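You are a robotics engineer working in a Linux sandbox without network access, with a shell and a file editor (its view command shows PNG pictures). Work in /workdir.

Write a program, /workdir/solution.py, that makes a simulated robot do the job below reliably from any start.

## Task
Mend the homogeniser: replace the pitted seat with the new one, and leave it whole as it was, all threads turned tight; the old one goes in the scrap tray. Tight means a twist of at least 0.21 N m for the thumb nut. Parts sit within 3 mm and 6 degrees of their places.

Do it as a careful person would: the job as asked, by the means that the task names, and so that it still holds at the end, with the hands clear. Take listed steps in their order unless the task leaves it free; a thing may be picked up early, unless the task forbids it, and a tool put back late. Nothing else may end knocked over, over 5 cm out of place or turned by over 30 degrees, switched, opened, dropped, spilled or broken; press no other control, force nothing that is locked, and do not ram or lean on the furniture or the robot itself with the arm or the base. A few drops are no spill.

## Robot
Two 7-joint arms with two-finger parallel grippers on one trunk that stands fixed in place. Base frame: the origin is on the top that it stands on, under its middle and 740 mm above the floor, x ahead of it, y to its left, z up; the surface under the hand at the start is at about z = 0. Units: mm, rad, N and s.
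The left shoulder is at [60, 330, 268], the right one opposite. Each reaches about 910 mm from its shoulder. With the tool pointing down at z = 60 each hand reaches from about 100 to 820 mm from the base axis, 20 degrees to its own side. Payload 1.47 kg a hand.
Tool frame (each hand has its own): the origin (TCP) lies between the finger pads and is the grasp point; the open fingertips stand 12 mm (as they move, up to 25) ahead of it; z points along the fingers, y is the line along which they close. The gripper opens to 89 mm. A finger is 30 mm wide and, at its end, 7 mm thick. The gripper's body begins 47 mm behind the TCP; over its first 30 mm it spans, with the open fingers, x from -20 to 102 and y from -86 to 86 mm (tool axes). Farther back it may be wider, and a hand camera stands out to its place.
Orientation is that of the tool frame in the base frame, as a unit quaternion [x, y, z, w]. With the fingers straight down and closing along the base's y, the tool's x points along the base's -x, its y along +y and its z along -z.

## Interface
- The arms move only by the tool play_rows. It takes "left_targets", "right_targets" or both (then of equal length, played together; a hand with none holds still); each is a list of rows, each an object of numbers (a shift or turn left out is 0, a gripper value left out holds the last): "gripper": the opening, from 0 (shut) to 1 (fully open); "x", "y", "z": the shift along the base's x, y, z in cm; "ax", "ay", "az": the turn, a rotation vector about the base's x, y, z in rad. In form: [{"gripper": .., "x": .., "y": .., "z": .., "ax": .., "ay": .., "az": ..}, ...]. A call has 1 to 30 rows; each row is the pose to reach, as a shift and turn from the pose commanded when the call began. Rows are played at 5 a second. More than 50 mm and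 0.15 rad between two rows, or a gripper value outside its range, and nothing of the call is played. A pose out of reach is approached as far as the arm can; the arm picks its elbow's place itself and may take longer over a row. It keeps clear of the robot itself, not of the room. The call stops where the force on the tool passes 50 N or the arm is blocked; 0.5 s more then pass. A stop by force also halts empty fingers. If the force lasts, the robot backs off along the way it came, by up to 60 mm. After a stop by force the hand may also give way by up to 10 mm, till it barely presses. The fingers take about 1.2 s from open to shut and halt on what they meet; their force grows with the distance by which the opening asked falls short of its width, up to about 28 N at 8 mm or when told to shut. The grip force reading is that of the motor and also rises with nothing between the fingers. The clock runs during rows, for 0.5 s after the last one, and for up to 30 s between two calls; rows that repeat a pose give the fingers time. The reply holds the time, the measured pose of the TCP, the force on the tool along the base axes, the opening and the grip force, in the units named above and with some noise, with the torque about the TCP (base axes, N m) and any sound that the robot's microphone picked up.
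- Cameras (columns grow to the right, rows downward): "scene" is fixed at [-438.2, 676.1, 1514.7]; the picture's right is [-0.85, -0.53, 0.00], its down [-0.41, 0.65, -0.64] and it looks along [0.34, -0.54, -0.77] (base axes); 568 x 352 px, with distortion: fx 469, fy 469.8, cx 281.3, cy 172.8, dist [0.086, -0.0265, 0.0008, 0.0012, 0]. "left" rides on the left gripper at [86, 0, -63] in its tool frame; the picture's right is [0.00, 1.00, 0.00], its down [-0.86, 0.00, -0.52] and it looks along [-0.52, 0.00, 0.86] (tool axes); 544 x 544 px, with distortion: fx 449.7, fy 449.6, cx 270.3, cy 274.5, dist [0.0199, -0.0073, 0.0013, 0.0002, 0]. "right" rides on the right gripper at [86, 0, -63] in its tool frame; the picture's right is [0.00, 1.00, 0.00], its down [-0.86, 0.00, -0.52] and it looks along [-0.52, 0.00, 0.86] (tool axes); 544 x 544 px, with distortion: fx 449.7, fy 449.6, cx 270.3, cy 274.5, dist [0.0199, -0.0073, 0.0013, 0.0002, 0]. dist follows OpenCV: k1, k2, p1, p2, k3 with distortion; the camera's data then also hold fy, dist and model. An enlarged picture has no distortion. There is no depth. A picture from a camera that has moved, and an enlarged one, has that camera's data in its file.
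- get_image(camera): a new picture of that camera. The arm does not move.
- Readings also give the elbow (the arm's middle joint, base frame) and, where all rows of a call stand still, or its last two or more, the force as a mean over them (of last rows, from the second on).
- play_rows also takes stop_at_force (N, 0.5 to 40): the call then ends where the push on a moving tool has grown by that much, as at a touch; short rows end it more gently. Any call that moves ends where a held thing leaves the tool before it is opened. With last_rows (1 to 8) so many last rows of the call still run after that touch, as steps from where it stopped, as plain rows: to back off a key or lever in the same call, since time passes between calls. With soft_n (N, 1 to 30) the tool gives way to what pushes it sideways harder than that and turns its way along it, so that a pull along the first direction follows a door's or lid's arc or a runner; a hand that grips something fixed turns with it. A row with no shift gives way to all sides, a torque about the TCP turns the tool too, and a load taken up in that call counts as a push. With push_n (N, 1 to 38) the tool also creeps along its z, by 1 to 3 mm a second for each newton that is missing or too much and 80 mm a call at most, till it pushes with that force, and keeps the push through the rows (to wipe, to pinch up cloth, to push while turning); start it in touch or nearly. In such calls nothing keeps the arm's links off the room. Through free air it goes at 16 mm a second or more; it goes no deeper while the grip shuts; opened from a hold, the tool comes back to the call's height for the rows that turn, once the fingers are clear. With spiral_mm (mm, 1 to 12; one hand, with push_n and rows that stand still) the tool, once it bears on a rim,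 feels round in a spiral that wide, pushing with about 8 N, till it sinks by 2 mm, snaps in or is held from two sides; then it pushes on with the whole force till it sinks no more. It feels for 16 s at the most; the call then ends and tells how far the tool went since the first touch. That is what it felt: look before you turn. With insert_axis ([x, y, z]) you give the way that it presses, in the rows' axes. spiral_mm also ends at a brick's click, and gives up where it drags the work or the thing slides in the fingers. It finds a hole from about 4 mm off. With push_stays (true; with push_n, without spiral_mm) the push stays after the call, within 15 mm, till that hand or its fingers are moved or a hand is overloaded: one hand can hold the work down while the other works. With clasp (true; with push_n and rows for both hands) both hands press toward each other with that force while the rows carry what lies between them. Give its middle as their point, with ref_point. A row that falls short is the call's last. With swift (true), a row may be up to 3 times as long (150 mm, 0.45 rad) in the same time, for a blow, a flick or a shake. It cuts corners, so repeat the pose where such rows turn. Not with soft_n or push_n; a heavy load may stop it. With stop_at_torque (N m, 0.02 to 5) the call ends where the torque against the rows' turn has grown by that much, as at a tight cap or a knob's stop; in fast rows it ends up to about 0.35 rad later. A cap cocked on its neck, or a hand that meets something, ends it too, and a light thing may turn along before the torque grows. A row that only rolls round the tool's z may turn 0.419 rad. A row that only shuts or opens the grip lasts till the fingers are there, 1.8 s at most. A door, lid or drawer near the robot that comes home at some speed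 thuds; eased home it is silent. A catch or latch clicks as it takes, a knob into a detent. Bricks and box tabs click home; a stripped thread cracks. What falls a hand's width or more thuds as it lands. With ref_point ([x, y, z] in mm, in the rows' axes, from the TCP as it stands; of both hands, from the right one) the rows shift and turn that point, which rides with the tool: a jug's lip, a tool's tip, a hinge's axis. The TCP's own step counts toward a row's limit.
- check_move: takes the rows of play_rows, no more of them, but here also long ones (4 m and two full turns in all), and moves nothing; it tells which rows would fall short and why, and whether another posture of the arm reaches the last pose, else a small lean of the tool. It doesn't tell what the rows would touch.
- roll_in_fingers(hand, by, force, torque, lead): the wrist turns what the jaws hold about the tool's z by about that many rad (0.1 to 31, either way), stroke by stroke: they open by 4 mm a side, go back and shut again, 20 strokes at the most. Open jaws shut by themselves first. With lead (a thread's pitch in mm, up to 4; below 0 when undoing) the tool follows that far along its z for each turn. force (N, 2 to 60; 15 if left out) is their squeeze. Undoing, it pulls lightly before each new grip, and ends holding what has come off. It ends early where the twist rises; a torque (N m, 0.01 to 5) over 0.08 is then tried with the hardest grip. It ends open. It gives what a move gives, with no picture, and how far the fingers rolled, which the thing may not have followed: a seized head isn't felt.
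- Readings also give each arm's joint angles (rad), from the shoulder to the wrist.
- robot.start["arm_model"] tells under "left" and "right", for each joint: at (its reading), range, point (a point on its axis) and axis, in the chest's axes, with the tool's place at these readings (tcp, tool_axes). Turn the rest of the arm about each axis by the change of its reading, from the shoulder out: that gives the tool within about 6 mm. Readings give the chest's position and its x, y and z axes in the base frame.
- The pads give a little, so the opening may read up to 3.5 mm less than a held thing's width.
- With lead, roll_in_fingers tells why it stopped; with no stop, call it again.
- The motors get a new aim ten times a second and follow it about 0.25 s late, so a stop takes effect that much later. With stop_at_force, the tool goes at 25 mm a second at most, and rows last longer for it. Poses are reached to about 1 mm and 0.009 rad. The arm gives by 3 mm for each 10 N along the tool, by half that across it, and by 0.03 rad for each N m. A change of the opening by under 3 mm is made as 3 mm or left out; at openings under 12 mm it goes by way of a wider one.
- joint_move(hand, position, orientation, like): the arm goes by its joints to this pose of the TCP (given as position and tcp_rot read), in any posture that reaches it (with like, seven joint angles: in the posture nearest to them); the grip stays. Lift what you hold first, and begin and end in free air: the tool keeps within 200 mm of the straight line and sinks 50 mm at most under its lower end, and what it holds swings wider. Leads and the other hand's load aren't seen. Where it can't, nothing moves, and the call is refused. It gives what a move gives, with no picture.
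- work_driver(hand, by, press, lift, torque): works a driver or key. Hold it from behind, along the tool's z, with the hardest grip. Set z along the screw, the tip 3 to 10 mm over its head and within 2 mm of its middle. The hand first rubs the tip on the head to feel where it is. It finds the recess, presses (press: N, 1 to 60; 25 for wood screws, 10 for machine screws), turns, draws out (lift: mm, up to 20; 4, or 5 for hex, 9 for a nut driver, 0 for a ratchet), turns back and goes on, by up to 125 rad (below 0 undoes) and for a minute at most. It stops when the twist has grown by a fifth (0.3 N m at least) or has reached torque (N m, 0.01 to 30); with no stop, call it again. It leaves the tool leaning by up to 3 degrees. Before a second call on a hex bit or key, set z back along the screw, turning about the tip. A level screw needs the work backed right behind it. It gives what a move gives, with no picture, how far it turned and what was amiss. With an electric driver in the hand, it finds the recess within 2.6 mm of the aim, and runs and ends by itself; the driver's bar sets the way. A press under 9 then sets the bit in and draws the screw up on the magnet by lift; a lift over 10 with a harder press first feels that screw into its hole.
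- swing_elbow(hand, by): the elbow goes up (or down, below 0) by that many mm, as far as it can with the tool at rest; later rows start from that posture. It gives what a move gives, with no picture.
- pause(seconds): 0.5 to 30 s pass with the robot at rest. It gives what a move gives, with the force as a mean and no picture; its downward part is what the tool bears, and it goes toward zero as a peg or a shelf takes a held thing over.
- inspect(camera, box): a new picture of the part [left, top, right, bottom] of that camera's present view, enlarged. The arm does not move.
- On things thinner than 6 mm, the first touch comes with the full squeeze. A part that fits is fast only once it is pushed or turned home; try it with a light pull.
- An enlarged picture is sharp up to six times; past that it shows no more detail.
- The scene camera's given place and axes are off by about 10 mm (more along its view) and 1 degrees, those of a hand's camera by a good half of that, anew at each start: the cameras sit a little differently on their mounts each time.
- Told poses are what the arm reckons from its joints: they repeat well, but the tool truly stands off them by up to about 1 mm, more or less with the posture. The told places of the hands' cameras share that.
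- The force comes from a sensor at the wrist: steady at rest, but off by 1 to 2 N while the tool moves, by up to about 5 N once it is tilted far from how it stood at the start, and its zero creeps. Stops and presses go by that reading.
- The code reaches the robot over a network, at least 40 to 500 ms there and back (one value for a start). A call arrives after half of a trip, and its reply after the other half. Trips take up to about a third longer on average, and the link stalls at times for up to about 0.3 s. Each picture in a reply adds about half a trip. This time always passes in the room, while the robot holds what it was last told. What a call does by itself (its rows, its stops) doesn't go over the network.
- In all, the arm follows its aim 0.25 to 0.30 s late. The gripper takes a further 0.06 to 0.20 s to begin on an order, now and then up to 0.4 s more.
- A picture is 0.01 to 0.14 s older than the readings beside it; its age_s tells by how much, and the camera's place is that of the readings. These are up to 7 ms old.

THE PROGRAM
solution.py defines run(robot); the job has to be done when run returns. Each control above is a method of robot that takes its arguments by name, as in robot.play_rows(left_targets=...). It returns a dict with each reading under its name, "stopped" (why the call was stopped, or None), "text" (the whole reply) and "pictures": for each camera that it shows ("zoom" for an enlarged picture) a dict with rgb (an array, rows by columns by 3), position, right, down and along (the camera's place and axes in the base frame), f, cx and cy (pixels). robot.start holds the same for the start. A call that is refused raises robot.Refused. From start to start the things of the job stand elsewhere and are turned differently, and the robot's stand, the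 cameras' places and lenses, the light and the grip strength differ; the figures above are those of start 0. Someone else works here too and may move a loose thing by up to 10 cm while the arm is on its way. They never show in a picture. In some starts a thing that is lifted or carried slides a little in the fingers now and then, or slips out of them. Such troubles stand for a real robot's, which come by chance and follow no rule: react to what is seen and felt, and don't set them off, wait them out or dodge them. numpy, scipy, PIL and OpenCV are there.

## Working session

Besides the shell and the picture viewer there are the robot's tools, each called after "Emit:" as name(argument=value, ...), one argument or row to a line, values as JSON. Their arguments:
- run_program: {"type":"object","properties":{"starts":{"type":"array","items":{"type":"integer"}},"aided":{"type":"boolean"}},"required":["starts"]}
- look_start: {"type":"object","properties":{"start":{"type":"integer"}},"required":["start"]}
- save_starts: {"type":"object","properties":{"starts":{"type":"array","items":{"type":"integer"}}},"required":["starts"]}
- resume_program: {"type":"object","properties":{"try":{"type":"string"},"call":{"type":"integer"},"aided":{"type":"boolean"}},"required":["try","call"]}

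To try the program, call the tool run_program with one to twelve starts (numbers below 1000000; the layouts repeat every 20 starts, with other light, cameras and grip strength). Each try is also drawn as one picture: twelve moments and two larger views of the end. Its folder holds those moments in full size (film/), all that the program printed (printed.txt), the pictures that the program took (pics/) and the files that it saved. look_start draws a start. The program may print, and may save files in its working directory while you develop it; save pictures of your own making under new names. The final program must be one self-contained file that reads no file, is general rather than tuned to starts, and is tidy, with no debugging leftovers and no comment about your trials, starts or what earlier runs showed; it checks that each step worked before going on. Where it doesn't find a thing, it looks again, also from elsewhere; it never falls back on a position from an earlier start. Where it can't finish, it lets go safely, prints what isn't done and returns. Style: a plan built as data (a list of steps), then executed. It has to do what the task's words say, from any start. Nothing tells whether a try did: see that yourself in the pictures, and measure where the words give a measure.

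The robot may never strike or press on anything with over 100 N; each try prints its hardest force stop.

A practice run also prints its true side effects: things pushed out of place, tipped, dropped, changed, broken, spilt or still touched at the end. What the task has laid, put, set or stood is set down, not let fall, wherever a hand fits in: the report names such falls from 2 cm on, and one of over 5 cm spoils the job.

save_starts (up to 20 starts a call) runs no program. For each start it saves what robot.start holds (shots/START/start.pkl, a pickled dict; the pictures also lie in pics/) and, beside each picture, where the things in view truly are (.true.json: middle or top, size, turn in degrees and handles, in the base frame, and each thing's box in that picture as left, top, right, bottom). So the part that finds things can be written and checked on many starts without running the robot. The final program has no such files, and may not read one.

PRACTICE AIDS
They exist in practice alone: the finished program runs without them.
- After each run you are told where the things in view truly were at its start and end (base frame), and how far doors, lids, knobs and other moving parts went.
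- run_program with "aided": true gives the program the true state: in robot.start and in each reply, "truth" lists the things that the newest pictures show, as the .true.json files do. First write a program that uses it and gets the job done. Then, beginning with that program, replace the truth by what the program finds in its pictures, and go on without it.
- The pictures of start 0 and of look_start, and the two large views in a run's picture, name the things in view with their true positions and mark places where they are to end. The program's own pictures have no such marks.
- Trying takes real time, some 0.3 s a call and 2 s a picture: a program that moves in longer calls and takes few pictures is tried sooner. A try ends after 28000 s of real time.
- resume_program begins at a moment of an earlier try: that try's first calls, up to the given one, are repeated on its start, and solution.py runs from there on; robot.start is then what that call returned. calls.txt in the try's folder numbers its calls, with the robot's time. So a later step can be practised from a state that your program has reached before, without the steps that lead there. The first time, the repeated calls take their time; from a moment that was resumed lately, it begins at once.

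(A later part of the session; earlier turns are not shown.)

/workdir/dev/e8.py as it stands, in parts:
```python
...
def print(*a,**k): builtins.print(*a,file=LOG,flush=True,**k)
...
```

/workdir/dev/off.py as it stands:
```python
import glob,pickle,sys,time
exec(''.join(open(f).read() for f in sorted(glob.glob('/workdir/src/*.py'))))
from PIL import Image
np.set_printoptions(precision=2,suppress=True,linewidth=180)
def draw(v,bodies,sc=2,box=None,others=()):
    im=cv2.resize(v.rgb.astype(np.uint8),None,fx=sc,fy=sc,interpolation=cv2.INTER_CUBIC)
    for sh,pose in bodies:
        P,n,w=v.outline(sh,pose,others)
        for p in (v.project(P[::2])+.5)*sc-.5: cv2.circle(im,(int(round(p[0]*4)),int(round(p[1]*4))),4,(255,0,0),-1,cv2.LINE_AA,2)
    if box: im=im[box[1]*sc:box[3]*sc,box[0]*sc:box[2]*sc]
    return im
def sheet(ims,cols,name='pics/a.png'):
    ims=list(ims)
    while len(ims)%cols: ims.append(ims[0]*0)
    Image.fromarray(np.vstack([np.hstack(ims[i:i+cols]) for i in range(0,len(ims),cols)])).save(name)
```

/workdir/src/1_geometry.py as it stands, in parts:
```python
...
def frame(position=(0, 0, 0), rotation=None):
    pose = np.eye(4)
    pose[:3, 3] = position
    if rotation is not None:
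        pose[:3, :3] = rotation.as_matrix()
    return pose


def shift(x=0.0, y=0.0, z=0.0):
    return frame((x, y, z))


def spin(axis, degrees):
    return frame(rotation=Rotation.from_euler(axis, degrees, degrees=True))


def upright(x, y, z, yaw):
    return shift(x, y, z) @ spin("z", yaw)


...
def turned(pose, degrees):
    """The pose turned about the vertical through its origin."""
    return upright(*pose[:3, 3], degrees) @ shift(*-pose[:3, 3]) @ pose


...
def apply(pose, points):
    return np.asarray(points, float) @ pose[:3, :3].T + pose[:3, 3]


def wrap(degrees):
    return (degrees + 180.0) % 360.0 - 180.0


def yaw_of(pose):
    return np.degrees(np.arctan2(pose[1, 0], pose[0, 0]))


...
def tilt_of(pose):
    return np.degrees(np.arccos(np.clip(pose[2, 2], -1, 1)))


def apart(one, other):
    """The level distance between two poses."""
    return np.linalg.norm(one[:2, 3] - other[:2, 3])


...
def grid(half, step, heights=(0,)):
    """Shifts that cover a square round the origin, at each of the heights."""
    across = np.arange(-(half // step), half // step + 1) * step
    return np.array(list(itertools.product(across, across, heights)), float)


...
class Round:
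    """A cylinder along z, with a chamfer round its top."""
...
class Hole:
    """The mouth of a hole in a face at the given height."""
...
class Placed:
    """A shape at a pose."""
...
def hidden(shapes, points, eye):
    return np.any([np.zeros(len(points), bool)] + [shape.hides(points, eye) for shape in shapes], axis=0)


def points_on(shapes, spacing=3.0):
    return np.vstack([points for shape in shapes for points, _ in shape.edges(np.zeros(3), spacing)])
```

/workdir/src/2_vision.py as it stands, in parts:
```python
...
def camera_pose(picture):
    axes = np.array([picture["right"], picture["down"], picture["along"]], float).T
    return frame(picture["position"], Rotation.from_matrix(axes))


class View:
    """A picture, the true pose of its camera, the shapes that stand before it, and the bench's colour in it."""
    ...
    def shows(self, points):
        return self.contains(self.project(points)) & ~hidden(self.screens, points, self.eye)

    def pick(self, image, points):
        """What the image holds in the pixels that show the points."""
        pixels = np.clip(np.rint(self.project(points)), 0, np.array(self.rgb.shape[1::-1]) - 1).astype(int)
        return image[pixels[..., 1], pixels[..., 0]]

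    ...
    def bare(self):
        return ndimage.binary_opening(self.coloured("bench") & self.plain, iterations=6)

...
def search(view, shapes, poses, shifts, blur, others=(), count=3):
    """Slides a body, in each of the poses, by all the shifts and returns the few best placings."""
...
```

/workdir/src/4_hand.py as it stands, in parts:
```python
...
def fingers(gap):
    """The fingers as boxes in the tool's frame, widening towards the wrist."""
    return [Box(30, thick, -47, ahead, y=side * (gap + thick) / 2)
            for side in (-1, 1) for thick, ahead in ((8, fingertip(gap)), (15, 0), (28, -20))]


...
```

View /workdir/pics/a.png

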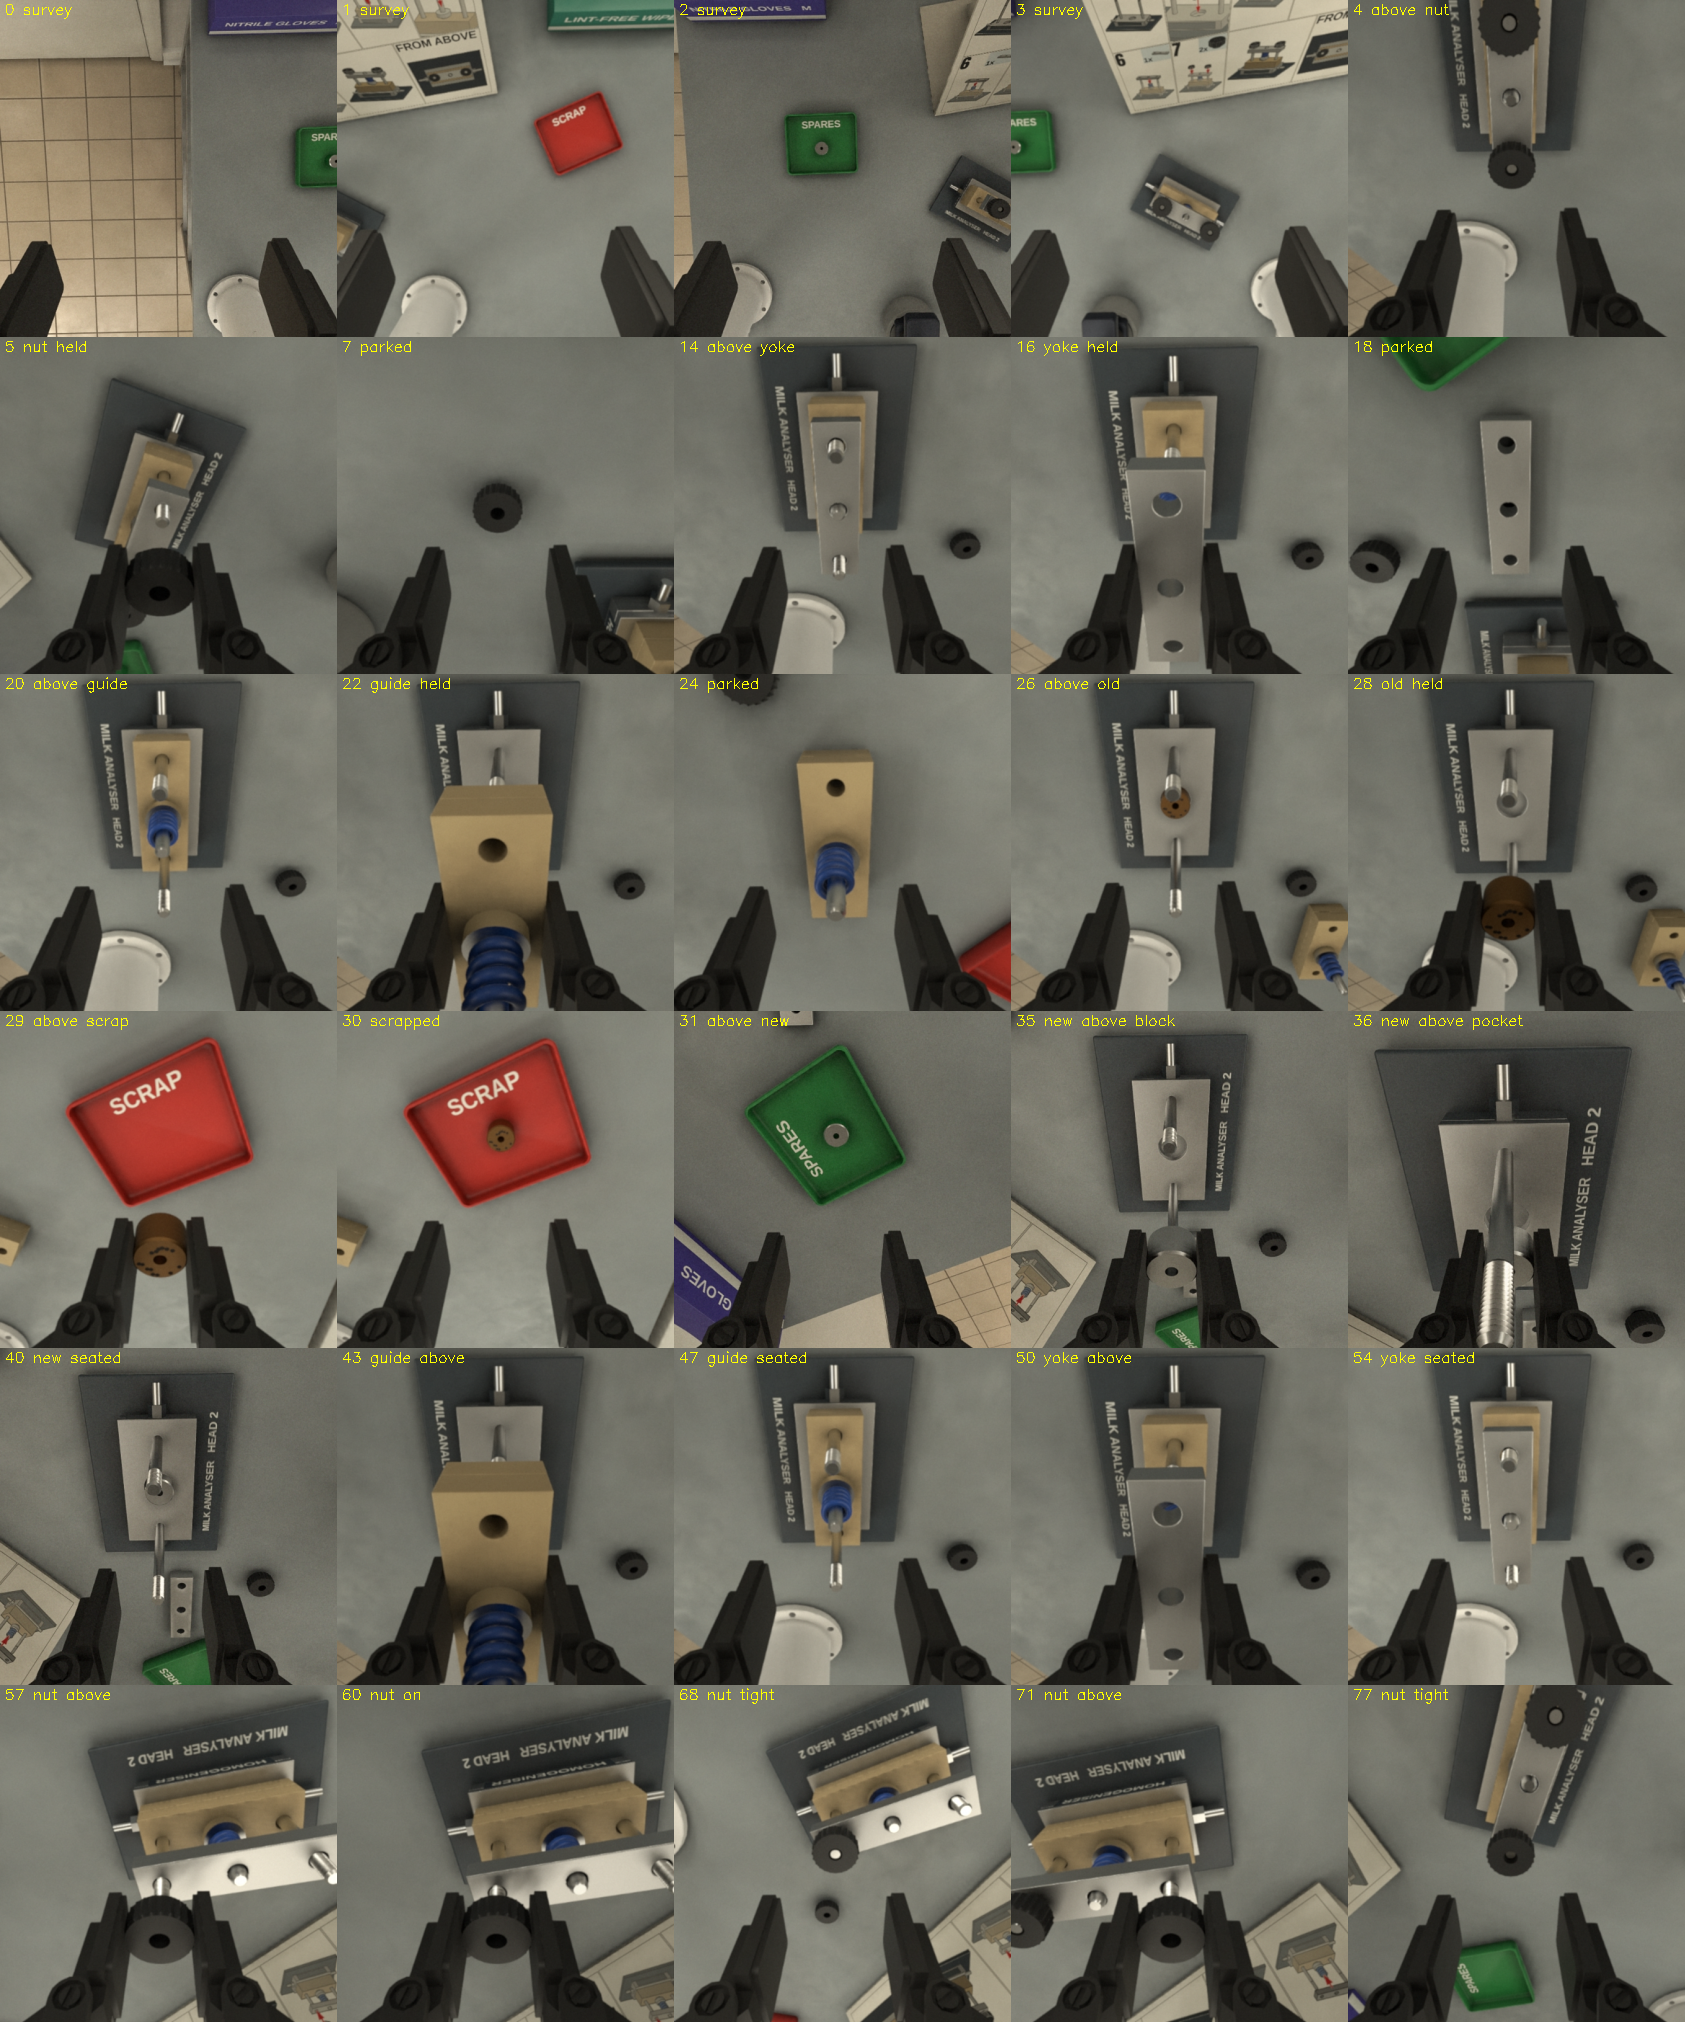

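```bash
cd /workdir && ls runs/003_start6/pics runs/002_start19/pics 2>/dev/null | head -40; cat dev/t4.py dev/t7.py dev/dims.py; cat runs/011_start16/log.txt | sed -n 1,8p; grep -n "ssembl\|turn about" runs/011_start16/log.txt | head -3
```

```text
runs/002_start19/pics:
000_left.json
000_left.png
000_right.json
000_right.png
000_scene.json
000_scene.png
001_zoom.json
001_zoom.png
002_zoom.json
002_zoom.png
003_zoom.json
003_zoom.png
004_zoom.json
004_zoom.png
005_zoom.json
005_zoom.png
009_left.json
009_left.png
010_zoom.json
010_zoom.png
011_zoom.json
011_zoom.png
012_zoom.json
012_zoom.png
013_zoom.json
013_zoom.png
016_left.json
016_left.png
018_zoom.json
018_zoom.png

runs/003_start6/pics:
000_left.json
000_left.png
000_right.json
000_right.png
000_scene.json
000_scene.png
005_right.json
__name__='x'
exec(open('dev/t1.py').read()); exec(open('dev/dims.py').read())
def make(d):
    return [Box(d['pl'],d['pw'],0,d['ph']),Box(d['bl'],d['bw'],d['ph'],d['bt']),*[Round(d['sr'],d['bt'],d['sh'],x) for x in (-40,40)],*[Round(d['tr'],d['sh'],d['st'],x,chamfer=d['ch']) for x in (-40,40)],Hole(d['pr'],d['bt'])]
D=dict(pl=170,pw=120,ph=8,bl=112,bw=60,bt=30,sr=3.8,sh=100,tr=4,st=121,ch=1.2,pr=12.5)
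data=[]
for s in (1,6,16):
    L=pickle.load(open(f'runs/011_start{s}/log.pkl','rb'))
    for e in L:
        if e['tag'] in ('above old','old held','new above block','new seated'):
            t=e['truth']['homogeniser block'][0]; v=View(e['pic']); sh=make(D)
            c=search(v,sh,[upright(*t['centre'][:2],0,t['yaw'])],grid(14,2,9),2,count=1)
            p,q,_=fit([v],sh,c[0],(5,5,5,1,1,1),reaches=(6,5,4,3,2,1.5,1.5)); data.append([v,p]); print(round(q,2),end=' ')
for it in range(3):
    scan(data,make,D,list(D),half=2 if it==0 else .8,step=.25 if it==0 else .1,verbose=it==2)
    for e in data: e[1],q,_=fit([e[0]],make(D),e[1],(5,5,5,1,1,1),reaches=(2,1.5,1.5))
Image.fromarray(np.hstack([draw(data[i][0],[(make(D),data[i][1])],3,(150,0,400,420)) for i in (1,10)])).save('pics/a.png')
__name__='x'
exec(open('dev/t1.py').read())
for f in ['runs/009_start14/log.pkl','runs/009_start17/log.pkl','runs/011_start16/log.pkl']:
    L=pickle.load(open(f,'rb'))
    for h in ('left','right'):
      print(f[5:16],h,end=' ')
      for e in [e for e in L if e['hand']==h][:40:1 if len(L)<20 else 3]:
        l=np.log(cv2.GaussianBlur(e['pic']['rgb'].astype(np.float32),(0,0),2)+4)
        busy=cv2.GaussianBlur(np.hypot(cv2.Sobel(l[...,1],cv2.CV_32F,1,0),cv2.Sobel(l[...,1],cv2.CV_32F,0,1))/8,(0,0),2)
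        lab,n=ndimage.label(ndimage.binary_opening(busy<0.008,iterations=4)&(l[...,1]>4.2)); k=np.bincount(lab.ravel())[1:].argmax()+1
        print(np.median(e['pic']['rgb'][lab==k],0).astype(int),end=' ')
      print()
def scan(data,make,D,keys,half=1.5,step=0.1,verbose=True):
    """data: list of (view,pose); make(D)->(shapes, {key:[indices]})"""
    for k in keys:
        vals=D[k]+np.arange(-half,half+1e-6,step); sc=[]
        base=make(D); 
        for val in vals:
            E=dict(D); E[k]=val; sh=make(E)
            E2=dict(D); E2[k]=D[k]+0.123; sh2=make(E2)
            for a,b,c in zip(sh,base,sh2):
                if repr(b.__dict__)==repr(c.__dict__): a.weight=0
                else: a.weight=1
            tot=0;n=0
            for v,p,*oth in data:
                P,nr,w=v.outline(sh,p,*oth)
                if len(P)==0: continue
                px=v.project(apply(p,P))
                d=np.linalg.norm(v.sample((px+0.7*nr)[None])-v.sample((px-0.7*nr)[None]),axis=2)[0]
                tot+=np.mean(d/(d+1.5)); n+=1
            sc.append(tot/max(n,1))
        sc=np.array(sc); i=sc.argmax()
        if verbose: print(k,round(D[k],2),'->',round(vals[i],2),' '.join(f'{int(100*(x-sc.min())/(np.ptp(sc)+1e-9)/10.01)}' for x in sc).replace(' ',''),round(sc.max(),3))
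        D[k]=float(vals[i])
spots [array([200.,  30.,   0.]), array([ 300., -300.,    0.]), array([300.,  20.,   0.]), array([ 290., -400.,    0.])]
   settle [-0.31 -0.22  0.1 ] [ 0.04 -0.47 -0.11]
   settle [0.39 0.28 0.1 ] [ 0.06  0.34 -0.  ]
36.3 move r p=[214.5, -176.0, 132.4] e=[161.    -0.32   0.17] F=[-0.3, 0.2, 0.3] T=[-0.03, -0.04, 0.03] gap=44.1 gf=0.1  
37.8 grip r p=[214.5, -176.1, 132.5] e=[161.    -0.34   0.06] F=[-0.5, 0.1, 0.5] T=[-0.01, -0.04, 0.0] gap=29.3 gf=28.3  
40.0 stroke r p=[214.4, -176.1, 132.8] e=[-26.71  -0.09   0.14] F=[-3.3, -1.7, 0.7] T=[0.03, -0.02, -0.02] gap=27.5 gf=28.0  
41.7 grip r p=[214.4, -176.1, 132.7] e=[-26.35  -0.09   0.14] F=[-0.1, -0.2, 0.4] T=[0.02, -0.01, 0.0] gap=39.7 gf=0.0  
44.0 stroke r p=[215.0, -175.8, 133.5] e=[161.11  -0.09   0.13] F=[-0.5, 0.2, 0.1] T=[-0.03, -0.09, 0.0] gap=39.7 gf=0.1  
```

```bash
cd /workdir && python3 - <<'E'
from PIL import Image
import glob
fs=sorted(glob.glob('runs/002_start19/pics/*zoom.png'))
ims=[Image.open(f).convert('RGB') for f in fs]
print([(f[-12:],i.size) for f,i in zip(fs,ims)])
W=Image.new('RGB',(4*450,3*450))
for k,i in enumerate(ims[:12]):
    i.thumbnail((450,450)); W.paste(i,((k%4)*450,(k//4)*450))
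W.save('pics/a.png')
E
```

```text
[('001_zoom.png', (568, 351)), ('002_zoom.png', (568, 351)), ('003_zoom.png', (568, 351)), ('004_zoom.png', (568, 351)), ('005_zoom.png', (568, 351)), ('010_zoom.png', (544, 544)), ('011_zoom.png', (544, 544)), ('012_zoom.png', (544, 544)), ('013_zoom.png', (544, 544)), ('018_zoom.png', (544, 544))]
```

View /workdir/pics/a.png

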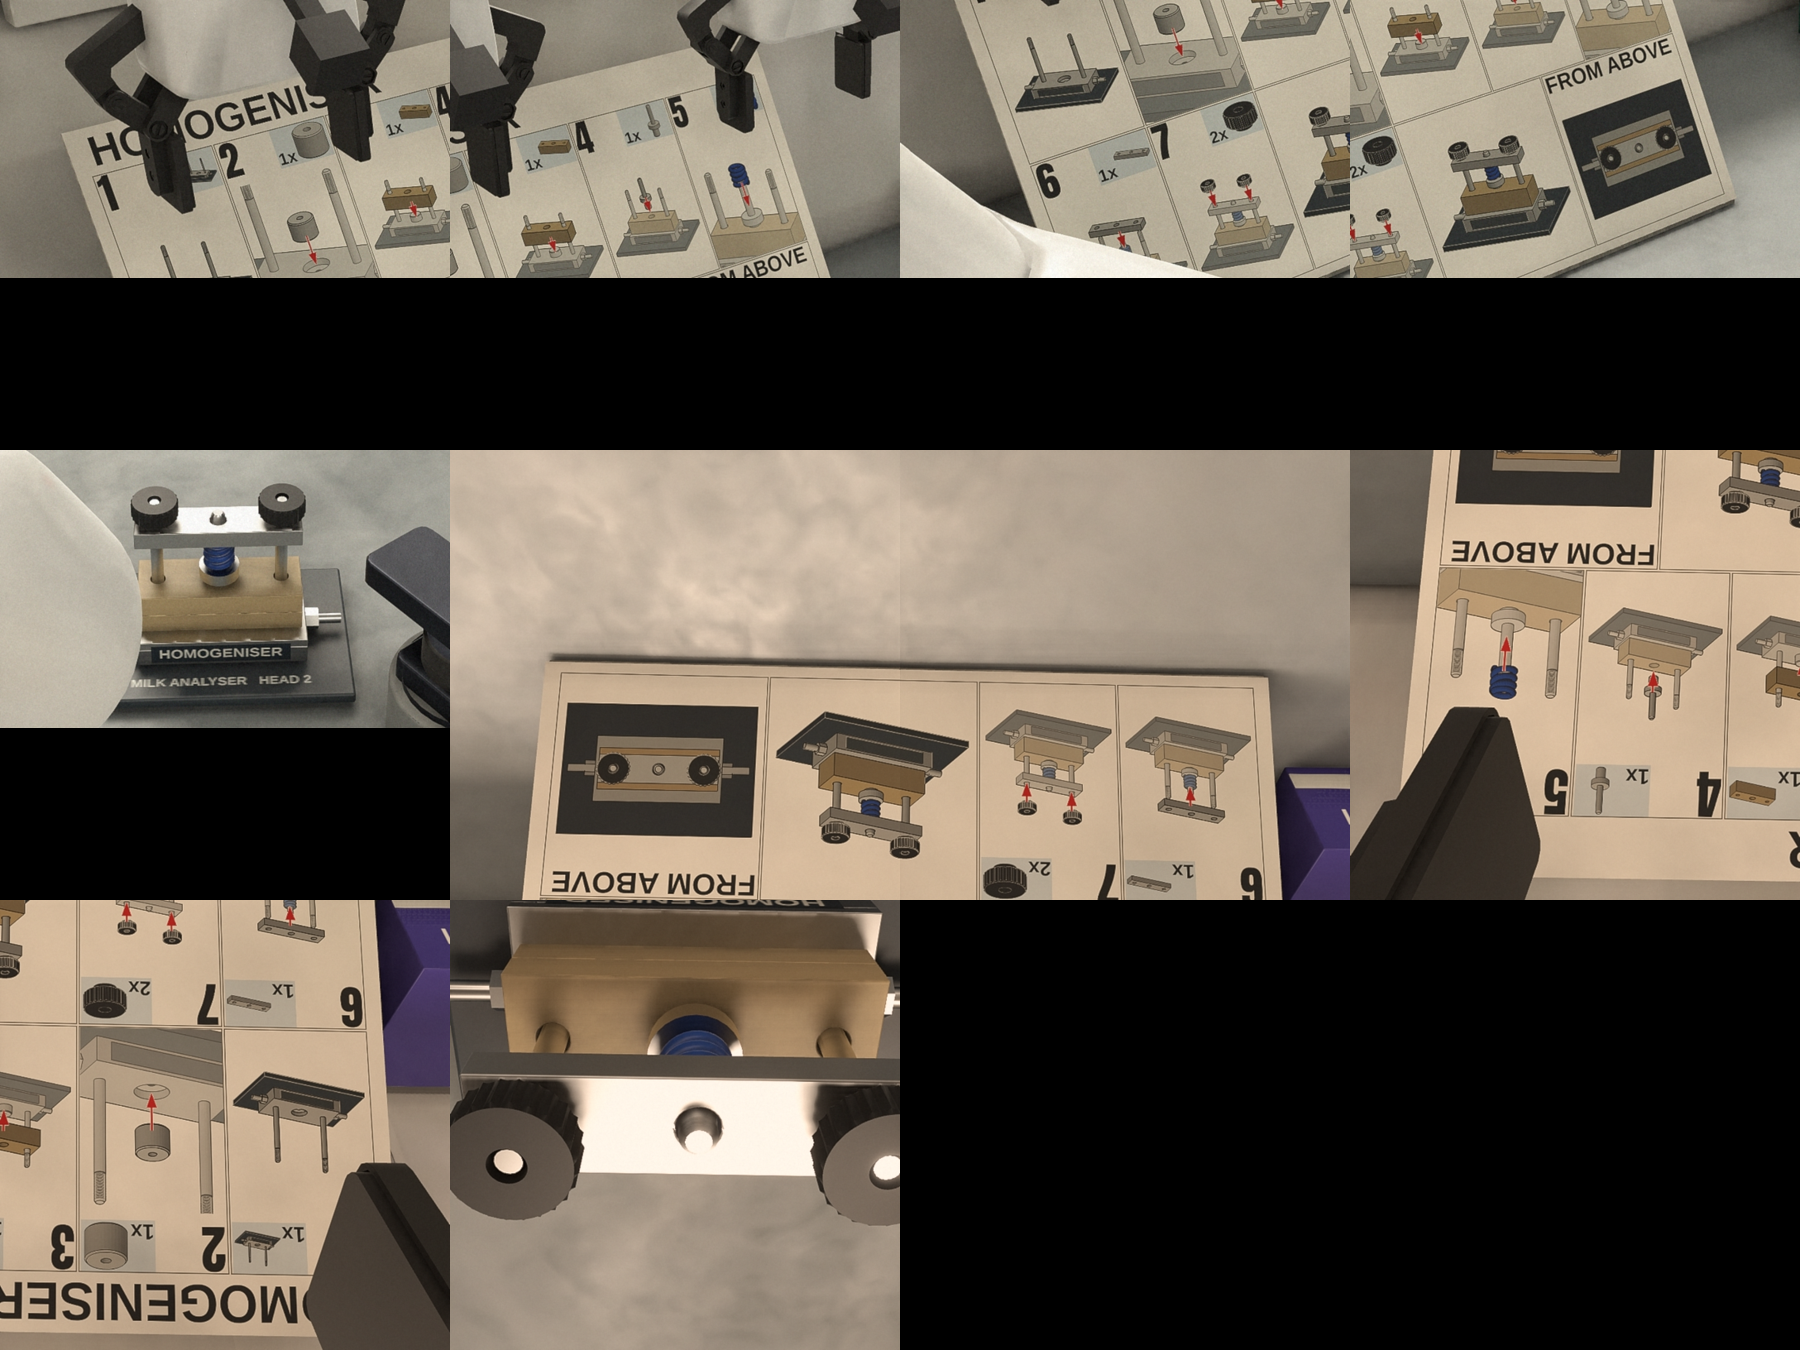

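```bash
cd /workdir && grep -n -B1 -A1 "roll_in" runs/011_start16/log.txt | cut -c1-420 | head -40; grep -n -A3 "nut on\|aligned \[" runs/011_start16/log.txt | cut -c1-200 | head -50
```

```text
44-111.9 stroke r p=[214.6, -175.7, 138.3] e=[160.77  -0.07   0.25] F=[-0.5, 0.0, 0.6] T=[0.0, -0.06, 0.0] gap=39.7 gf=0.1  
45:136.6 roll_in_fingers r p=[214.8, -176.2, 144.6] e=[81.24  0.06 -0.25] F=[-0.6, -0.3, 0.0] T=[0.04, -0.07, 0.0] gap=29.3 gf=27.8 it has come off its thread and is still held ['fingers rolled: -8.029', 'strokes: 3']
46-138.8 lift r p=[214.9, -176.1, 180.0] e=[81.24  0.06 -0.25] F=[-0.4, -0.6, 0.1] T=[0.09, -0.05, -0.02] gap=29.3 gf=27.5  
--
93-234.3 stroke r p=[253.6, -106.3, 138.7] e=[160.77  -0.21   0.15] F=[-0.7, 0.4, 0.2] T=[-0.07, -0.08, 0.0] gap=39.7 gf=0.0  
94:258.4 roll_in_fingers r p=[254.5, -106.5, 146.0] e=[71.04 -0.19 -0.13] F=[-0.3, -0.2, 0.3] T=[0.05, -0.04, -0.01] gap=29.6 gf=27.6 it has come off its thread and is still held ['fingers rolled: -7.854', 'strokes: 3']
95-260.4 lift r p=[253.4, -105.8, 180.3] e=[71.04 -0.19 -0.13] F=[-0.6, -0.3, 0.0] T=[0.05, -0.09, 0.0] gap=29.6 gf=28.1  
--
266-    thumb nut [215.0, -176.0, 113.0] -102.0 0 [104.0, 121.0] [30.0, 30.0, 17.0]
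267:674.4 roll_in_fingers r p=[254.2, -106.4, 137.3] e=[21.43 -0.27  0.18] F=[-0.4, -0.3, 0.3] T=[0.05, -0.06, -0.01] gap=44.1 gf=0.1  ['fingers rolled: 20.944', 'strokes: 7']
268-
--
270-    thumb nut [215.0, -176.0, 113.0] -102.0 0 [104.0, 121.0] [30.0, 30.0, 17.0]
271:702.5 roll_in_fingers r p=[253.7, -106.6, 136.8] e=[77.82 -0.27 -0.22] F=[-0.2, -0.2, 0.5] T=[0.03, -0.01, -0.01] gap=44.1 gf=0.1 the twist at the wrist rose to the torque asked for ['fingers rolled: 2.583', 'strokes: 3']
272-
129:   aligned [-1.  0. 57.]
130-378.5 move l p=[234.4, -141.6, 55.8] e=[60.93  0.04  0.16] F=[0.9, -0.2, 0.3] T=[0.03, -0.06, 0.01] gap=23.5 gf=27.9 stopped in row 26 (left hand): the force on the tool changed 
131-379.6 pause l p=[234.3, -141.6, 55.8] e=[60.93  0.    0.  ] F=[2.5, -0.5, -0.4] T=[0.03, -0.13, 0.01] gap=23.5 gf=28.3  
132-    new seat [234.0, -141.0, 33.0] -88.0 0 [24.0, 42.0] [24.0, 24.0, 18.0]
--
140:   aligned [  1.  -1. 143.]
141-    valve guide [235.0, -142.0, 143.0] -119.0 0 [129.0, 157.0] [106.0, 38.0, 28.0]
142-    valve plunger [235.0, -142.0, 172.0] -118.0 0 [137.0, 207.0] [26.0, 26.0, 70.0]
143-    homogeniser block [234.0, -141.0, 61.0] -119.0 0 [0.0, 121.0] [170.0, 120.0, 121.0]
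--
156:   aligned [  0.  -1. 132.]
157-439.1 move r p=[234.1, -141.9, 119.7] e=[-118.92    0.02   -0.26] F=[-0.8, -0.4, -2.0] T=[0.05, -0.11, 0.0] gap=26.1 gf=27.5 stopped in row 25 (right hand): the force on the tool change 
158-440.6 grip r p=[234.1, -141.9, 119.7] e=[-118.92    0.02   -0.26] F=[-0.6, -0.2, 0.4] T=[0.03, -0.08, 0.01] gap=48.7 gf=0.1  
159-    yoke [234.0, -141.0, 100.0] -119.0 0 [94.0, 106.0] [106.0, 26.0, 12.0]
--
167:   aligned [  0.39   0.98 136.  ]
168-461.8 move r p=[215.2, -176.8, 146.7] e=[-39.01   0.18   0.18] F=[-0.7, -0.4, 0.5] T=[0.04, -0.12, -0.01] gap=29.3 gf=27.7 stopped in row 10 (right hand): the force on the tool change 
169-    thumb nut [300.0, -299.0, 9.0] 51.0 0 [0.0, 17.0] [30.0, 30.0, 17.0]
170-    thumb nut [214.0, -175.0, 129.0] 130.0 1 [120.0, 137.0] [30.0, 30.0, 17.0]
--
263:   aligned [ -0.39  -0.98 134.  ]
264-607.2 move r p=[253.4, -106.3, 141.4] e=[-39.15   0.22   0.29] F=[-0.5, 0.1, 1.0] T=[0.06, -0.14, -0.01] gap=29.3 gf=27.7 stopped in row 15 (right hand): the force on the tool change 
265-    thumb nut [254.0, -106.0, 122.0] 130.0 0 [113.0, 130.0] [30.0, 30.0, 17.0]
266-    thumb nut [215.0, -176.0, 113.0] -102.0 0 [104.0, 121.0] [30.0, 30.0, 17.0]
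```

```bash
cd /workdir && python3 - <<'E'
import json,glob
for s in range(20):
    f=glob.glob(f'shots/{s}/pics/*scene*.true.json')+glob.glob(f'shots/{s}/*scene*.true.json')
    d={}
    for f in glob.glob(f'shots/{s}/**/*.true.json',recursive=True):
        j=json.load(open(f)); j=j if isinstance(j,list) else j.get('things',j)
        for t in j: d[t['name']]=t
    g=lambda n:(tuple(int(v) for v in d[n].get('centre',d[n].get('middle',[0,0]))[:2])+(int(d[n].get('yaw',0)),)) if n in d else None
    print(s,'B',g('homogeniser block'),'sp',g('spares tray'),'sc',g('scrap tray'),'lf',g('leaflet'),[n for n in d if n not in('homogeniser block','spares tray','scrap tray','leaflet','valve guide','thumb nut','valve plunger','new seat','scrap','valve spring','yoke','pitted seat')])
E
```

```text
0 B (173, -30, -128) sp (301, 215, -95) sc (295, -658, -81) lf (481, -296, -94) ['glove pack', 'wipes pack']
1 B (298, -115, -74) sp None sc (330, -428, -103) lf (521, -71, -83) ['wipes pack']
2 B (289, -150, -115) sp None sc (328, -466, -99) lf (505, -133, -89) ['wipes pack']
3 B (334, -244, -123) sp (357, 235, -88) sc (372, -533, -64) lf (583, -127, -98) []
4 B (326, -195, -59) sp None sc (376, -442, -55) lf (552, 26, -86) ['wipes pack']
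5 B (184, 57, -148) sp (394, 198, -108) sc None lf (589, -225, -87) []
6 B (223, -121, -91) sp None sc (272, -617, -109) lf (496, -107, -94) []
7 B (336, -179, -136) sp (381, 221, -91) sc (347, -598, -123) lf (598, -262, -89) ['glove pack']
8 B (324, 252, -95) sp (380, 559, -92) sc None lf (555, 217, -87) ['glove pack']
9 B (256, -240, -93) sp (320, 272, -90) sc (283, -561, -106) lf (503, -150, -110) ['wipes pack']
10 B (233, -235, -96) sp None sc (314, -484, -108) lf (475, -123, -99) ['wipes pack']
11 B (193, 137, -127) sp (374, 317, -83) sc None lf (591, -160, -84) []
12 B (166, 18, -135) sp None sc None lf (455, -293, -99) ['glove pack']
13 B (167, 138, -136) sp (381, 345, -84) sc None lf (552, -124, -81) ['glove pack']
14 B (361, 216, -65) sp (341, 450, -86) sc None lf (581, -11, -94) []
15 B (160, 135, -120) sp (280, 615, -90) sc (331, -265, -93) lf (497, 261, -81) ['glove pack', 'wipes pack']
16 B (234, -141, -119) sp (352, 163, -89) sc (391, -604, -67) lf (529, -238, -81) []
17 B (124, -27, -92) sp None sc (343, -158, -113) lf (537, 259, -102) ['wipes pack']
18 B (296, 233, -102) sp (321, 528, -87) sc (323, -277, -96) lf (540, 52, -80) ['glove pack']
19 B (157, 72, -126) sp (308, 305, -93) sc (322, -457, -73) lf (545, -2, -91) ['glove pack']
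```

```bash
cd /workdir && grep -h "roll_in" runs/00[3-8]*/printed.txt runs/00[3-8]*/log.txt runs/01[01]*/log.txt 2>/dev/null | cut -c1-330 | sed 's/F=\[.*gap/gap/' | head -40; grep -h "roll_in" dev/e[2-6].py | cut -c1-200
```

```text
17.7 roll_in_fingers r p=[223.7, -80.7, 285.7] e=[ 0.23 -0.11 -0.23] gap=0.0 gf=18.4 stop=the jaws are shut, and hold nothing ['fingers rolled: 0.0', 'strokes: 0', 'stopped: the jaws are shut, and hold nothing']
19.9 roll_in_fingers r p=[223.7, -80.7, 285.8] e=[ 0.23 -0.11 -0.23] gap=0.0 gf=18.3 stop=the jaws are shut, and hold nothing ['fingers rolled: 0.0', 'strokes: 0', 'stopped: the jaws are shut, and hold nothing']
69.3 roll_in_fingers r p=[222.3, -161.4, 134.1] e=[-91.78  -0.32   0.33] gap=44.8 gf=0.0 stop=None ['fingers rolled: -6.283', 'strokes: 5']
135.5 roll_in_fingers r p=[222.2, -161.2, 136.5] e=[-92.2   -0.88   0.75] gap=44.8 gf=0.1 stop=None ['fingers rolled: -12.566', 'strokes: 6']
202.2 roll_in_fingers r p=[222.3, -160.7, 139.0] e=[78.23 -0.21 -0.47] gap=44.8 gf=0.0 stop=None ['fingers rolled: -15.533', 'strokes: 6']
233.7 roll_in_fingers r p=[221.9, -161.9, 144.7] e=[78.23 -0.52 -0.27] gap=30.0 gf=28.8 stop=it has come off its thread and is still held ['fingers rolled: -6.283', 'strokes: 3', 'stopped: it has come off its thread and is still held']
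380.2 roll_in_fingers r p=[224.0, -81.2, 146.1] e=[78.88 -0.38  0.28] gap=29.2 gf=28.3 stop=it has come off its thread and is still held ['fingers rolled: -12.392', 'strokes: 5', 'stopped: it has come off its thread and is still held']
149.9 roll_in_fingers r p=[308.9, -153.6, 146.1] e=[56.21 -0.61 -0.32] gap=29.3 gf=28.3 it has come off its thread and is still held ['fingers rolled: -9.948', 'strokes: 4']
285.5 roll_in_fingers r p=[287.4, -76.9, 145.8] e=[66.01 -0.06  0.1 ] gap=29.3 gf=27.6 it has come off its thread and is still held ['fingers rolled: -10.123', 'strokes: 4']
751.9 roll_in_fingers r p=[287.1, -76.5, 138.3] e=[155.04   0.1    0.45] gap=44.4 gf=0.1 the twist at the wrist rose to the torque asked for ['stops so far: 1, the hardest at 50 N', 'fingers rolled: 16.057', 'strokes: 7']
136.6 roll_in_fingers r p=[214.8, -176.2, 144.6] e=[81.24  0.06 -0.25] gap=29.3 gf=27.8 it has come off its thread and is still held ['fingers rolled: -8.029', 'strokes: 3']
258.4 roll_in_fingers r p=[254.5, -106.5, 146.0] e=[71.04 -0.19 -0.13] gap=29.6 gf=27.6 it has come off its thread and is still held ['fingers rolled: -7.854', 'strokes: 3']
674.4 roll_in_fingers r p=[254.2, -106.4, 137.3] e=[21.43 -0.27  0.18] gap=44.1 gf=0.1  ['fingers rolled: 20.944', 'strokes: 7']
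702.5 roll_in_fingers r p=[253.7, -106.6, 136.8] e=[77.82 -0.27 -0.22] gap=44.1 gf=0.1 the twist at the wrist rose to the torque asked for ['fingers rolled: 2.583', 'strokes: 3']
149.7 roll_in_fingers r p=[272.4, -186.9, 145.8] e=[65.25 -0.19 -0.12] gap=29.6 gf=27.4 it has come off its thread and is still held ['fingers rolled: -10.821', 'strokes: 4']
284.2 roll_in_fingers r p=[305.3, -113.3, 146.0] e=[64.84 -0.33 -0.34] gap=29.2 gf=27.8 it has come off its thread and is still held ['fingers rolled: -10.821', 'strokes: 4']
692.9 roll_in_fingers r p=[236.7, 20.8, 146.3] e=[44.77  0.53  0.22] gap=44.1 gf=0.1  ['stops so far: 1, the hardest at 50 N', 'fingers rolled: 20.595', 'strokes: 7']
757.3 roll_in_fingers r p=[237.4, 21.4, 142.1] e=[44.31  0.64  0.26] gap=42.1 gf=0.1  ['stops so far: 1, the hardest at 50 N', 'fingers rolled: 15.708', 'strokes: 6']
827.1 roll_in_fingers r p=[237.0, 20.9, 139.0] e=[-143.38   -0.65   -0.22] gap=42.5 gf=0.0 the twist at the wrist rose to the torque asked for ['stops so far: 1, the hardest at 50 N', 'fingers rolled: 12.601', 'strokes: 7']
144.8 roll_in_fingers r p=[222.7, -160.9, 145.8] e=[78.8  -0.31  0.19] gap=29.2 gf=27.2 it has come off its thread and is still held ['fingers rolled: -10.647', 'strokes: 4']
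275.0 roll_in_fingers r p=[224.0, -80.7, 147.0] e=[78.8   0.02  0.16] gap=29.2 gf=28.0 it has come off its thread and is still held ['fingers rolled: -10.647', 'strokes: 4']
708.7 roll_in_fingers r p=[223.8, -81.1, 135.5] e=[38.03  0.4  -0.47] gap=42.8 gf=0.0  ['fingers rolled: 21.118', 'strokes: 7']
744.9 roll_in_fingers r p=[223.8, -80.9, 134.9] e=[-163.68   -0.13    0.91] gap=41.6 gf=0.2 the twist at the wrist rose to the torque asked for ['fingers rolled: 3.368', 'strokes: 4']
        r=g.call(h,'roll_in_fingers',hand=h,by=-18.85,force=15,lead=-1.25)
        r=g.call(h,'roll_in_fingers',hand=h,by=-15,force=15,lead=-1.25)
```

```bash
cd /workdir && cat > src/3_things.py <<'E'
# ------------------------------------------------------------------------------------------------ things

STUD_TOP = 121.0        # heights on the block count from the bench
THREAD_START = 113.5    # where a nut's foot rests before the thread takes it
PITCH = 1.25
TRAY_FLOOR = 4.0


class Thing:
    """What is known of a thing. Its frame has the origin in the middle of its foot and x along its length.

    width is what the fingers span, grasp the height of the TCP over its foot. It belongs on its base at the
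    pose home, and gets there by sliding down as far as slide.
    """

    def __init__(self, name, shapes, colour, width=0.0, grasp=0.0, base=None, home=None, slide=0.0):
        self.name, self.shapes, self.colour, self.width, self.grasp = name, shapes, colour, width, grasp
        self.base, self.home, self.slide = base, home, slide
        self.on, self.offset = base, home       # the thing or hand that bears it, and its pose there
        self.points = points_on(shapes)
        self.middle = (self.points.min(0) + self.points.max(0)) / 2
        self.core = self.middle + 0.7 * (self.points - self.middle)
        self.radius = np.linalg.norm(self.points[:, :2], axis=1).max()
        self.round = not any(isinstance(shape, Box) for shape in shapes)

    @property
    def pose(self):
        return self.offset if self.on is None else self.on.pose @ self.offset

    @property
    def place(self):
        return self.base.pose @ self.home

    @property
    def fitted(self):
        """Whether it is on its base, though maybe not right down."""
        return self.base is not None and self.on is self.base

    def put(self, pose, on=None):
        self.on, self.offset = on, pose if on is None else inverse(on.pose) @ pose

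    def chain(self):
        """The things that bear it, from the lowest up, and itself."""
        return (self.on.chain() if isinstance(self.on, Thing) else []) + [self]

    def is_home(self):
        """Whether it sits well within 3 mm and 6 degrees of its place."""
        off = inverse(self.place) @ self.pose
        askew = 0 if self.round else abs(wrap(2 * yaw_of(off))) / 2
        return self.fitted and np.linalg.norm(off[:3, 3]) < 2.8 and max(tilt_of(off), askew) < 5


def make_things():
    ends = (-40, 40)
    tray = [Box(130, 110, 0, TRAY_FLOOR, weight=0), *(Box(130, 4, 0, 18, y=y) for y in (-53, 53)),
            *(Box(4, 110, 0, 18, x=x) for x in (-63, 63))]
    seat = [Round(12, 0, 18, chamfer=0.6), Hole(3, 18), Hole(3, 0)]
    nut = [Round(8, 0, 5.5), Round(14.4, 5.5, 17), Hole(4.2, 17), Hole(4.2, 0)]
    block = Thing("block", [Box(170, 120, 0, 8.5), Box(111.6, 60, 8.5, 29.6),
                            *(Round(3.9, 30, 100, x, weight=0.5) for x in ends),
                            *(Round(3.9, 100, STUD_TOP, x, chamfer=1) for x in ends)], "steel")
    guide = Thing("guide", [Box(106, 38, 0, 28), *(Hole(5, z, x) for x in ends for z in (0, 28))], "tan",
                  38, 37.5, block, shift(z=30), 91)
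    plunger = Thing("plunger", [Round(6, 0, 20), Round(13, 20, 28), Round(4, 28, 70, chamfer=0.8)], "steel",
                    8, 78, guide, shift(z=12), 16)
    things = {thing.name: thing for thing in (
        block, guide, plunger,
        Thing("spring", [Round(10.5, 0, 24, chamfer=1.5), Hole(6, 24)], "blue", 21, 32, plunger, shift(z=28), 42),
        Thing("yoke", [Box(106, 26, 0, 12), *(Hole(5.4, z, x) for x in (0, *ends) for z in (0, 12))], "steel",
              26, 26.5, block, shift(z=94), 27),
        Thing("first nut", nut, "black", 29, 27.5, block, shift(40, 0, 106), 15),
        Thing("second nut", nut, "black", 29, 27.5, block, shift(-40, 0, 106), 15),
        Thing("pitted seat", seat, "rust", 24, 32.5, block, shift(z=24), 6),
        Thing("new seat", seat, "steel", 24, 32.5, block, shift(z=24), 6),
        Thing("scrap tray", tray, "red"),
        Thing("spares tray", tray, "green"))}
    things["new seat"].on, things["new seat"].offset = things["spares tray"], shift(z=TRAY_FLOOR)
    return things


E
cat > src/4_scene.py <<'E'
# ------------------------------------------------------------------------------------------------ the scene

SURE = 0.5      # the least score for which a thing counts as seen


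class Scene:
    """Where the things are believed to be, and the ways to check that against a view."""

    def __init__(self):
        self.things = make_things()
        self.trays = [self.things["scrap tray"], self.things["spares tray"]]

    def known(self):
        return [thing for thing in self.things.values() if thing.chain()[0].offset is not None]

    def load(self, thing):
        """The thing and all that it bears."""
        return [other for other in self.things.values() if thing in other.chain()]

    def whole(self, thing):
        """The shapes of the thing and of all that it bears, in its frame."""
        return thing.shapes + [Placed(shape, other.offset) for other in self.things.values() if other.on is thing
                               for shape in self.whole(other)]

    def screens(self, thing):
        """The shapes that may hide parts of the thing."""
        return [Placed(shape, other.pose) for other in self.known() if other is not thing for shape in other.shapes]

    def recognise(self, view, thing, poses, shifts, leeway, others, shapes=None, blur=1.5, axes=np.eye(4)):
        """The best fit to the thing's edges and colour near any of the poses, and its score (0 to 1)."""
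        shapes, coloured, best = shapes or thing.shapes, view.coloured(thing.colour), (None, 0.0)
        for pose in search(view, shapes, poses, shifts, blur, others):
            pose, support = fit([view], shapes, pose, leeway, others, 2 + 2 * blur, axes)
            core = apply(pose, thing.core)
            core = core[view.shows(core) & ~hidden(others, core, view.eye)]
            share = view.pick(coloured, core).sum() / max(len(core), 1)
            best = max(best, (pose, support * min(1.0, share / 0.5)), key=lambda item: item[1])
        return best

    def confirm(self, view, thing):
        """Looks for the thing close to where it is believed to be, and notes its pose if it is there."""
        others, turn = self.screens(thing), 0 if thing.round else 1
        if thing.fitted:
            start, leeway = thing.place, (0.1, 0.1, 3, 0, 0, 0) if thing.round else (1, 1, 3, 1, 1, 1)
            poses, shifts = [start @ shift(z=z) for z in np.arange(-3, thing.slide + 1, 6)], grid(0, 1, range(-3, 3))
        else:
            poses, shifts, leeway = [turned(thing.pose, 3 * k) for k in {-turn, 0, turn}], grid(10, 1), (3, 3, 0, 0, 0, 3 * turn)
        pose, score = self.recognise(view, thing, poses, shifts, leeway, others)
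        if score > SURE:
            thing.put(pose, thing.on)
        return score > SURE
E
cat > dev/t8.py <<'E'
exec(open('dev/off.py').read())
from scipy.spatial.transform import Rotation
def mkview(e,cal,white=None):
    h=e['hand']; told=camera_pose(e['pic'])
    tool=frame(e['read'][h+'_position'],Rotation.from_quat(e['read'][h+'_tcp_rot']))
    v=View(e['pic'],told@cal.get(h,np.eye(4)),[Placed(b,tool) for b in fingers(e['read'][h+'_finger_gap'])],white)
    v.tool=tool; return v
def tpose(t): return upright(*t['centre'][:2],t['foot_top_z'][0],t['yaw'])
if __name__=='__main__':
  for f in sorted(glob.glob('runs/009_*/log.pkl')+glob.glob('runs/011_*/log.pkl')):
    L=pickle.load(open(f,'rb')); S=Scene(); t0=time.time()
    E=[e for e in L if e['tag']=='survey']; truth=L[-1]['truth'] if '009' in f else E[-1]['truth']; white={}
    V=[]
    for e in E[::-1]:
        v=mkview(e,{},white.get(e['hand'])); white[e['hand']]=v.white; V.append(v)
    out=f[5:17]
    for name,tn in (('block','homogeniser block'),('scrap tray','scrap tray'),('spares tray','spares tray')):
        th=S.things[name]; res=[]
        for v in V:
            sh=grid(760,6); sh=sh[(sh[:,0]>60)&(sh[:,0]<520)]
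            m=ndimage.binary_erosion(~v.bare(),iterations=10) if name=='block' else ndimage.binary_closing(v.coloured(th.colour),iterations=8)
            P=sh+th.middle*(0,0,.5); sh=sh[v.shows(P)&v.pick(m,P)]
            if len(sh)==0: continue
            p,sc=S.recognise(v,th,[spin('z',a) for a in range(-180,0,6)],sh,(8,8,5,.5,.5,5),(),S.whole(th) if name=='block' else None,blur=3)
            if p is not None: res.append((round(sc,2),int(apart(p,tpose(truth[tn][0]))),int(wrap(2*(yaw_of(p)-truth[tn][0]['yaw']))/2)))
        out+=f' {name[:3]} '+' '.join(f'{a:.2f}/{b}/{c}' for a,b,c in sorted(res,reverse=True))
    print(out,round(time.time()-t0,1),flush=True)
E
git mv 2>/dev/null; mv src/4_hand.py src/5_hand.py; timeout 550 python3 dev/t8.py
```

```text
009_start10/ blo 0.84/6/0 0.75/8/0 0.13/545/0 0.09/574/8 scr 0.78/7/0 0.05/55/-22 spa 0.79/2/0 0.71/7/0 11.3
009_start12/ blo 0.80/13/0 0.80/5/0 0.40/482/-44 0.27/684/-23 scr 0.62/8/0 spa 0.92/16/0 0.79/14/0 0.33/26/80 11.6
009_start14/ blo 0.79/3/0 0.76/2/0 0.11/530/-13 0.10/527/-18 scr 0.77/11/0 0.71/4/0 spa 0.80/2/0 0.39/24/-85 8.7
009_start15/ blo 0.81/7/0 0.41/401/37 0.32/591/-66 0.16/435/26 scr 0.72/5/0 0.67/7/0 spa 0.56/5/0 11.4
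009_start17/ blo 0.87/9/0 0.87/7/1 0.37/435/-87 0.25/750/2 scr 0.90/8/0 0.58/7/1 0.52/20/-89 spa 0.66/3/1 12.0
009_start3/l blo 0.86/3/0 0.85/4/0 0.39/803/33 0.17/468/34 scr 0.87/3/0 spa 0.76/2/0 0.70/5/0 8.9
009_start5/l blo 0.93/11/0 0.69/8/0 0.35/430/-31 0.16/632/-2 scr 0.87/8/1 spa 0.73/11/0 0.63/15/-89 0.25/44/-71 9.0
009_start9/l blo 0.83/7/0 0.75/8/0 0.40/776/2 0.15/509/2 scr 0.84/6/0 spa 0.69/8/0 0.63/6/0 10.7
011_start1/l blo 0.92/1/0 0.80/3/0 0.18/284/61 0.11/407/53 scr 0.78/1/0 0.58/1/-2 spa 0.69/7/0 0.66/1/0 10.4
011_start16/ blo 0.82/6/0 0.75/2/0 0.51/649/-60 0.42/377/39 scr 0.64/1/1 spa 0.84/5/1 0.67/2/1 0.64/7/1 10.2
011_start2/l blo 0.88/8/0 0.83/1/0 0.26/547/24 0.13/435/27 scr 0.82/10/0 0.13/43/-56 spa 0.74/6/0 0.66/1/0 10.8
011_start6/l blo 0.75/6/0 0.73/4/0 0.38/662/0 0.38/567/1 scr 0.80/14/0 spa 0.87/1/0 0.86/9/0 0.20/73/57 10.2
```

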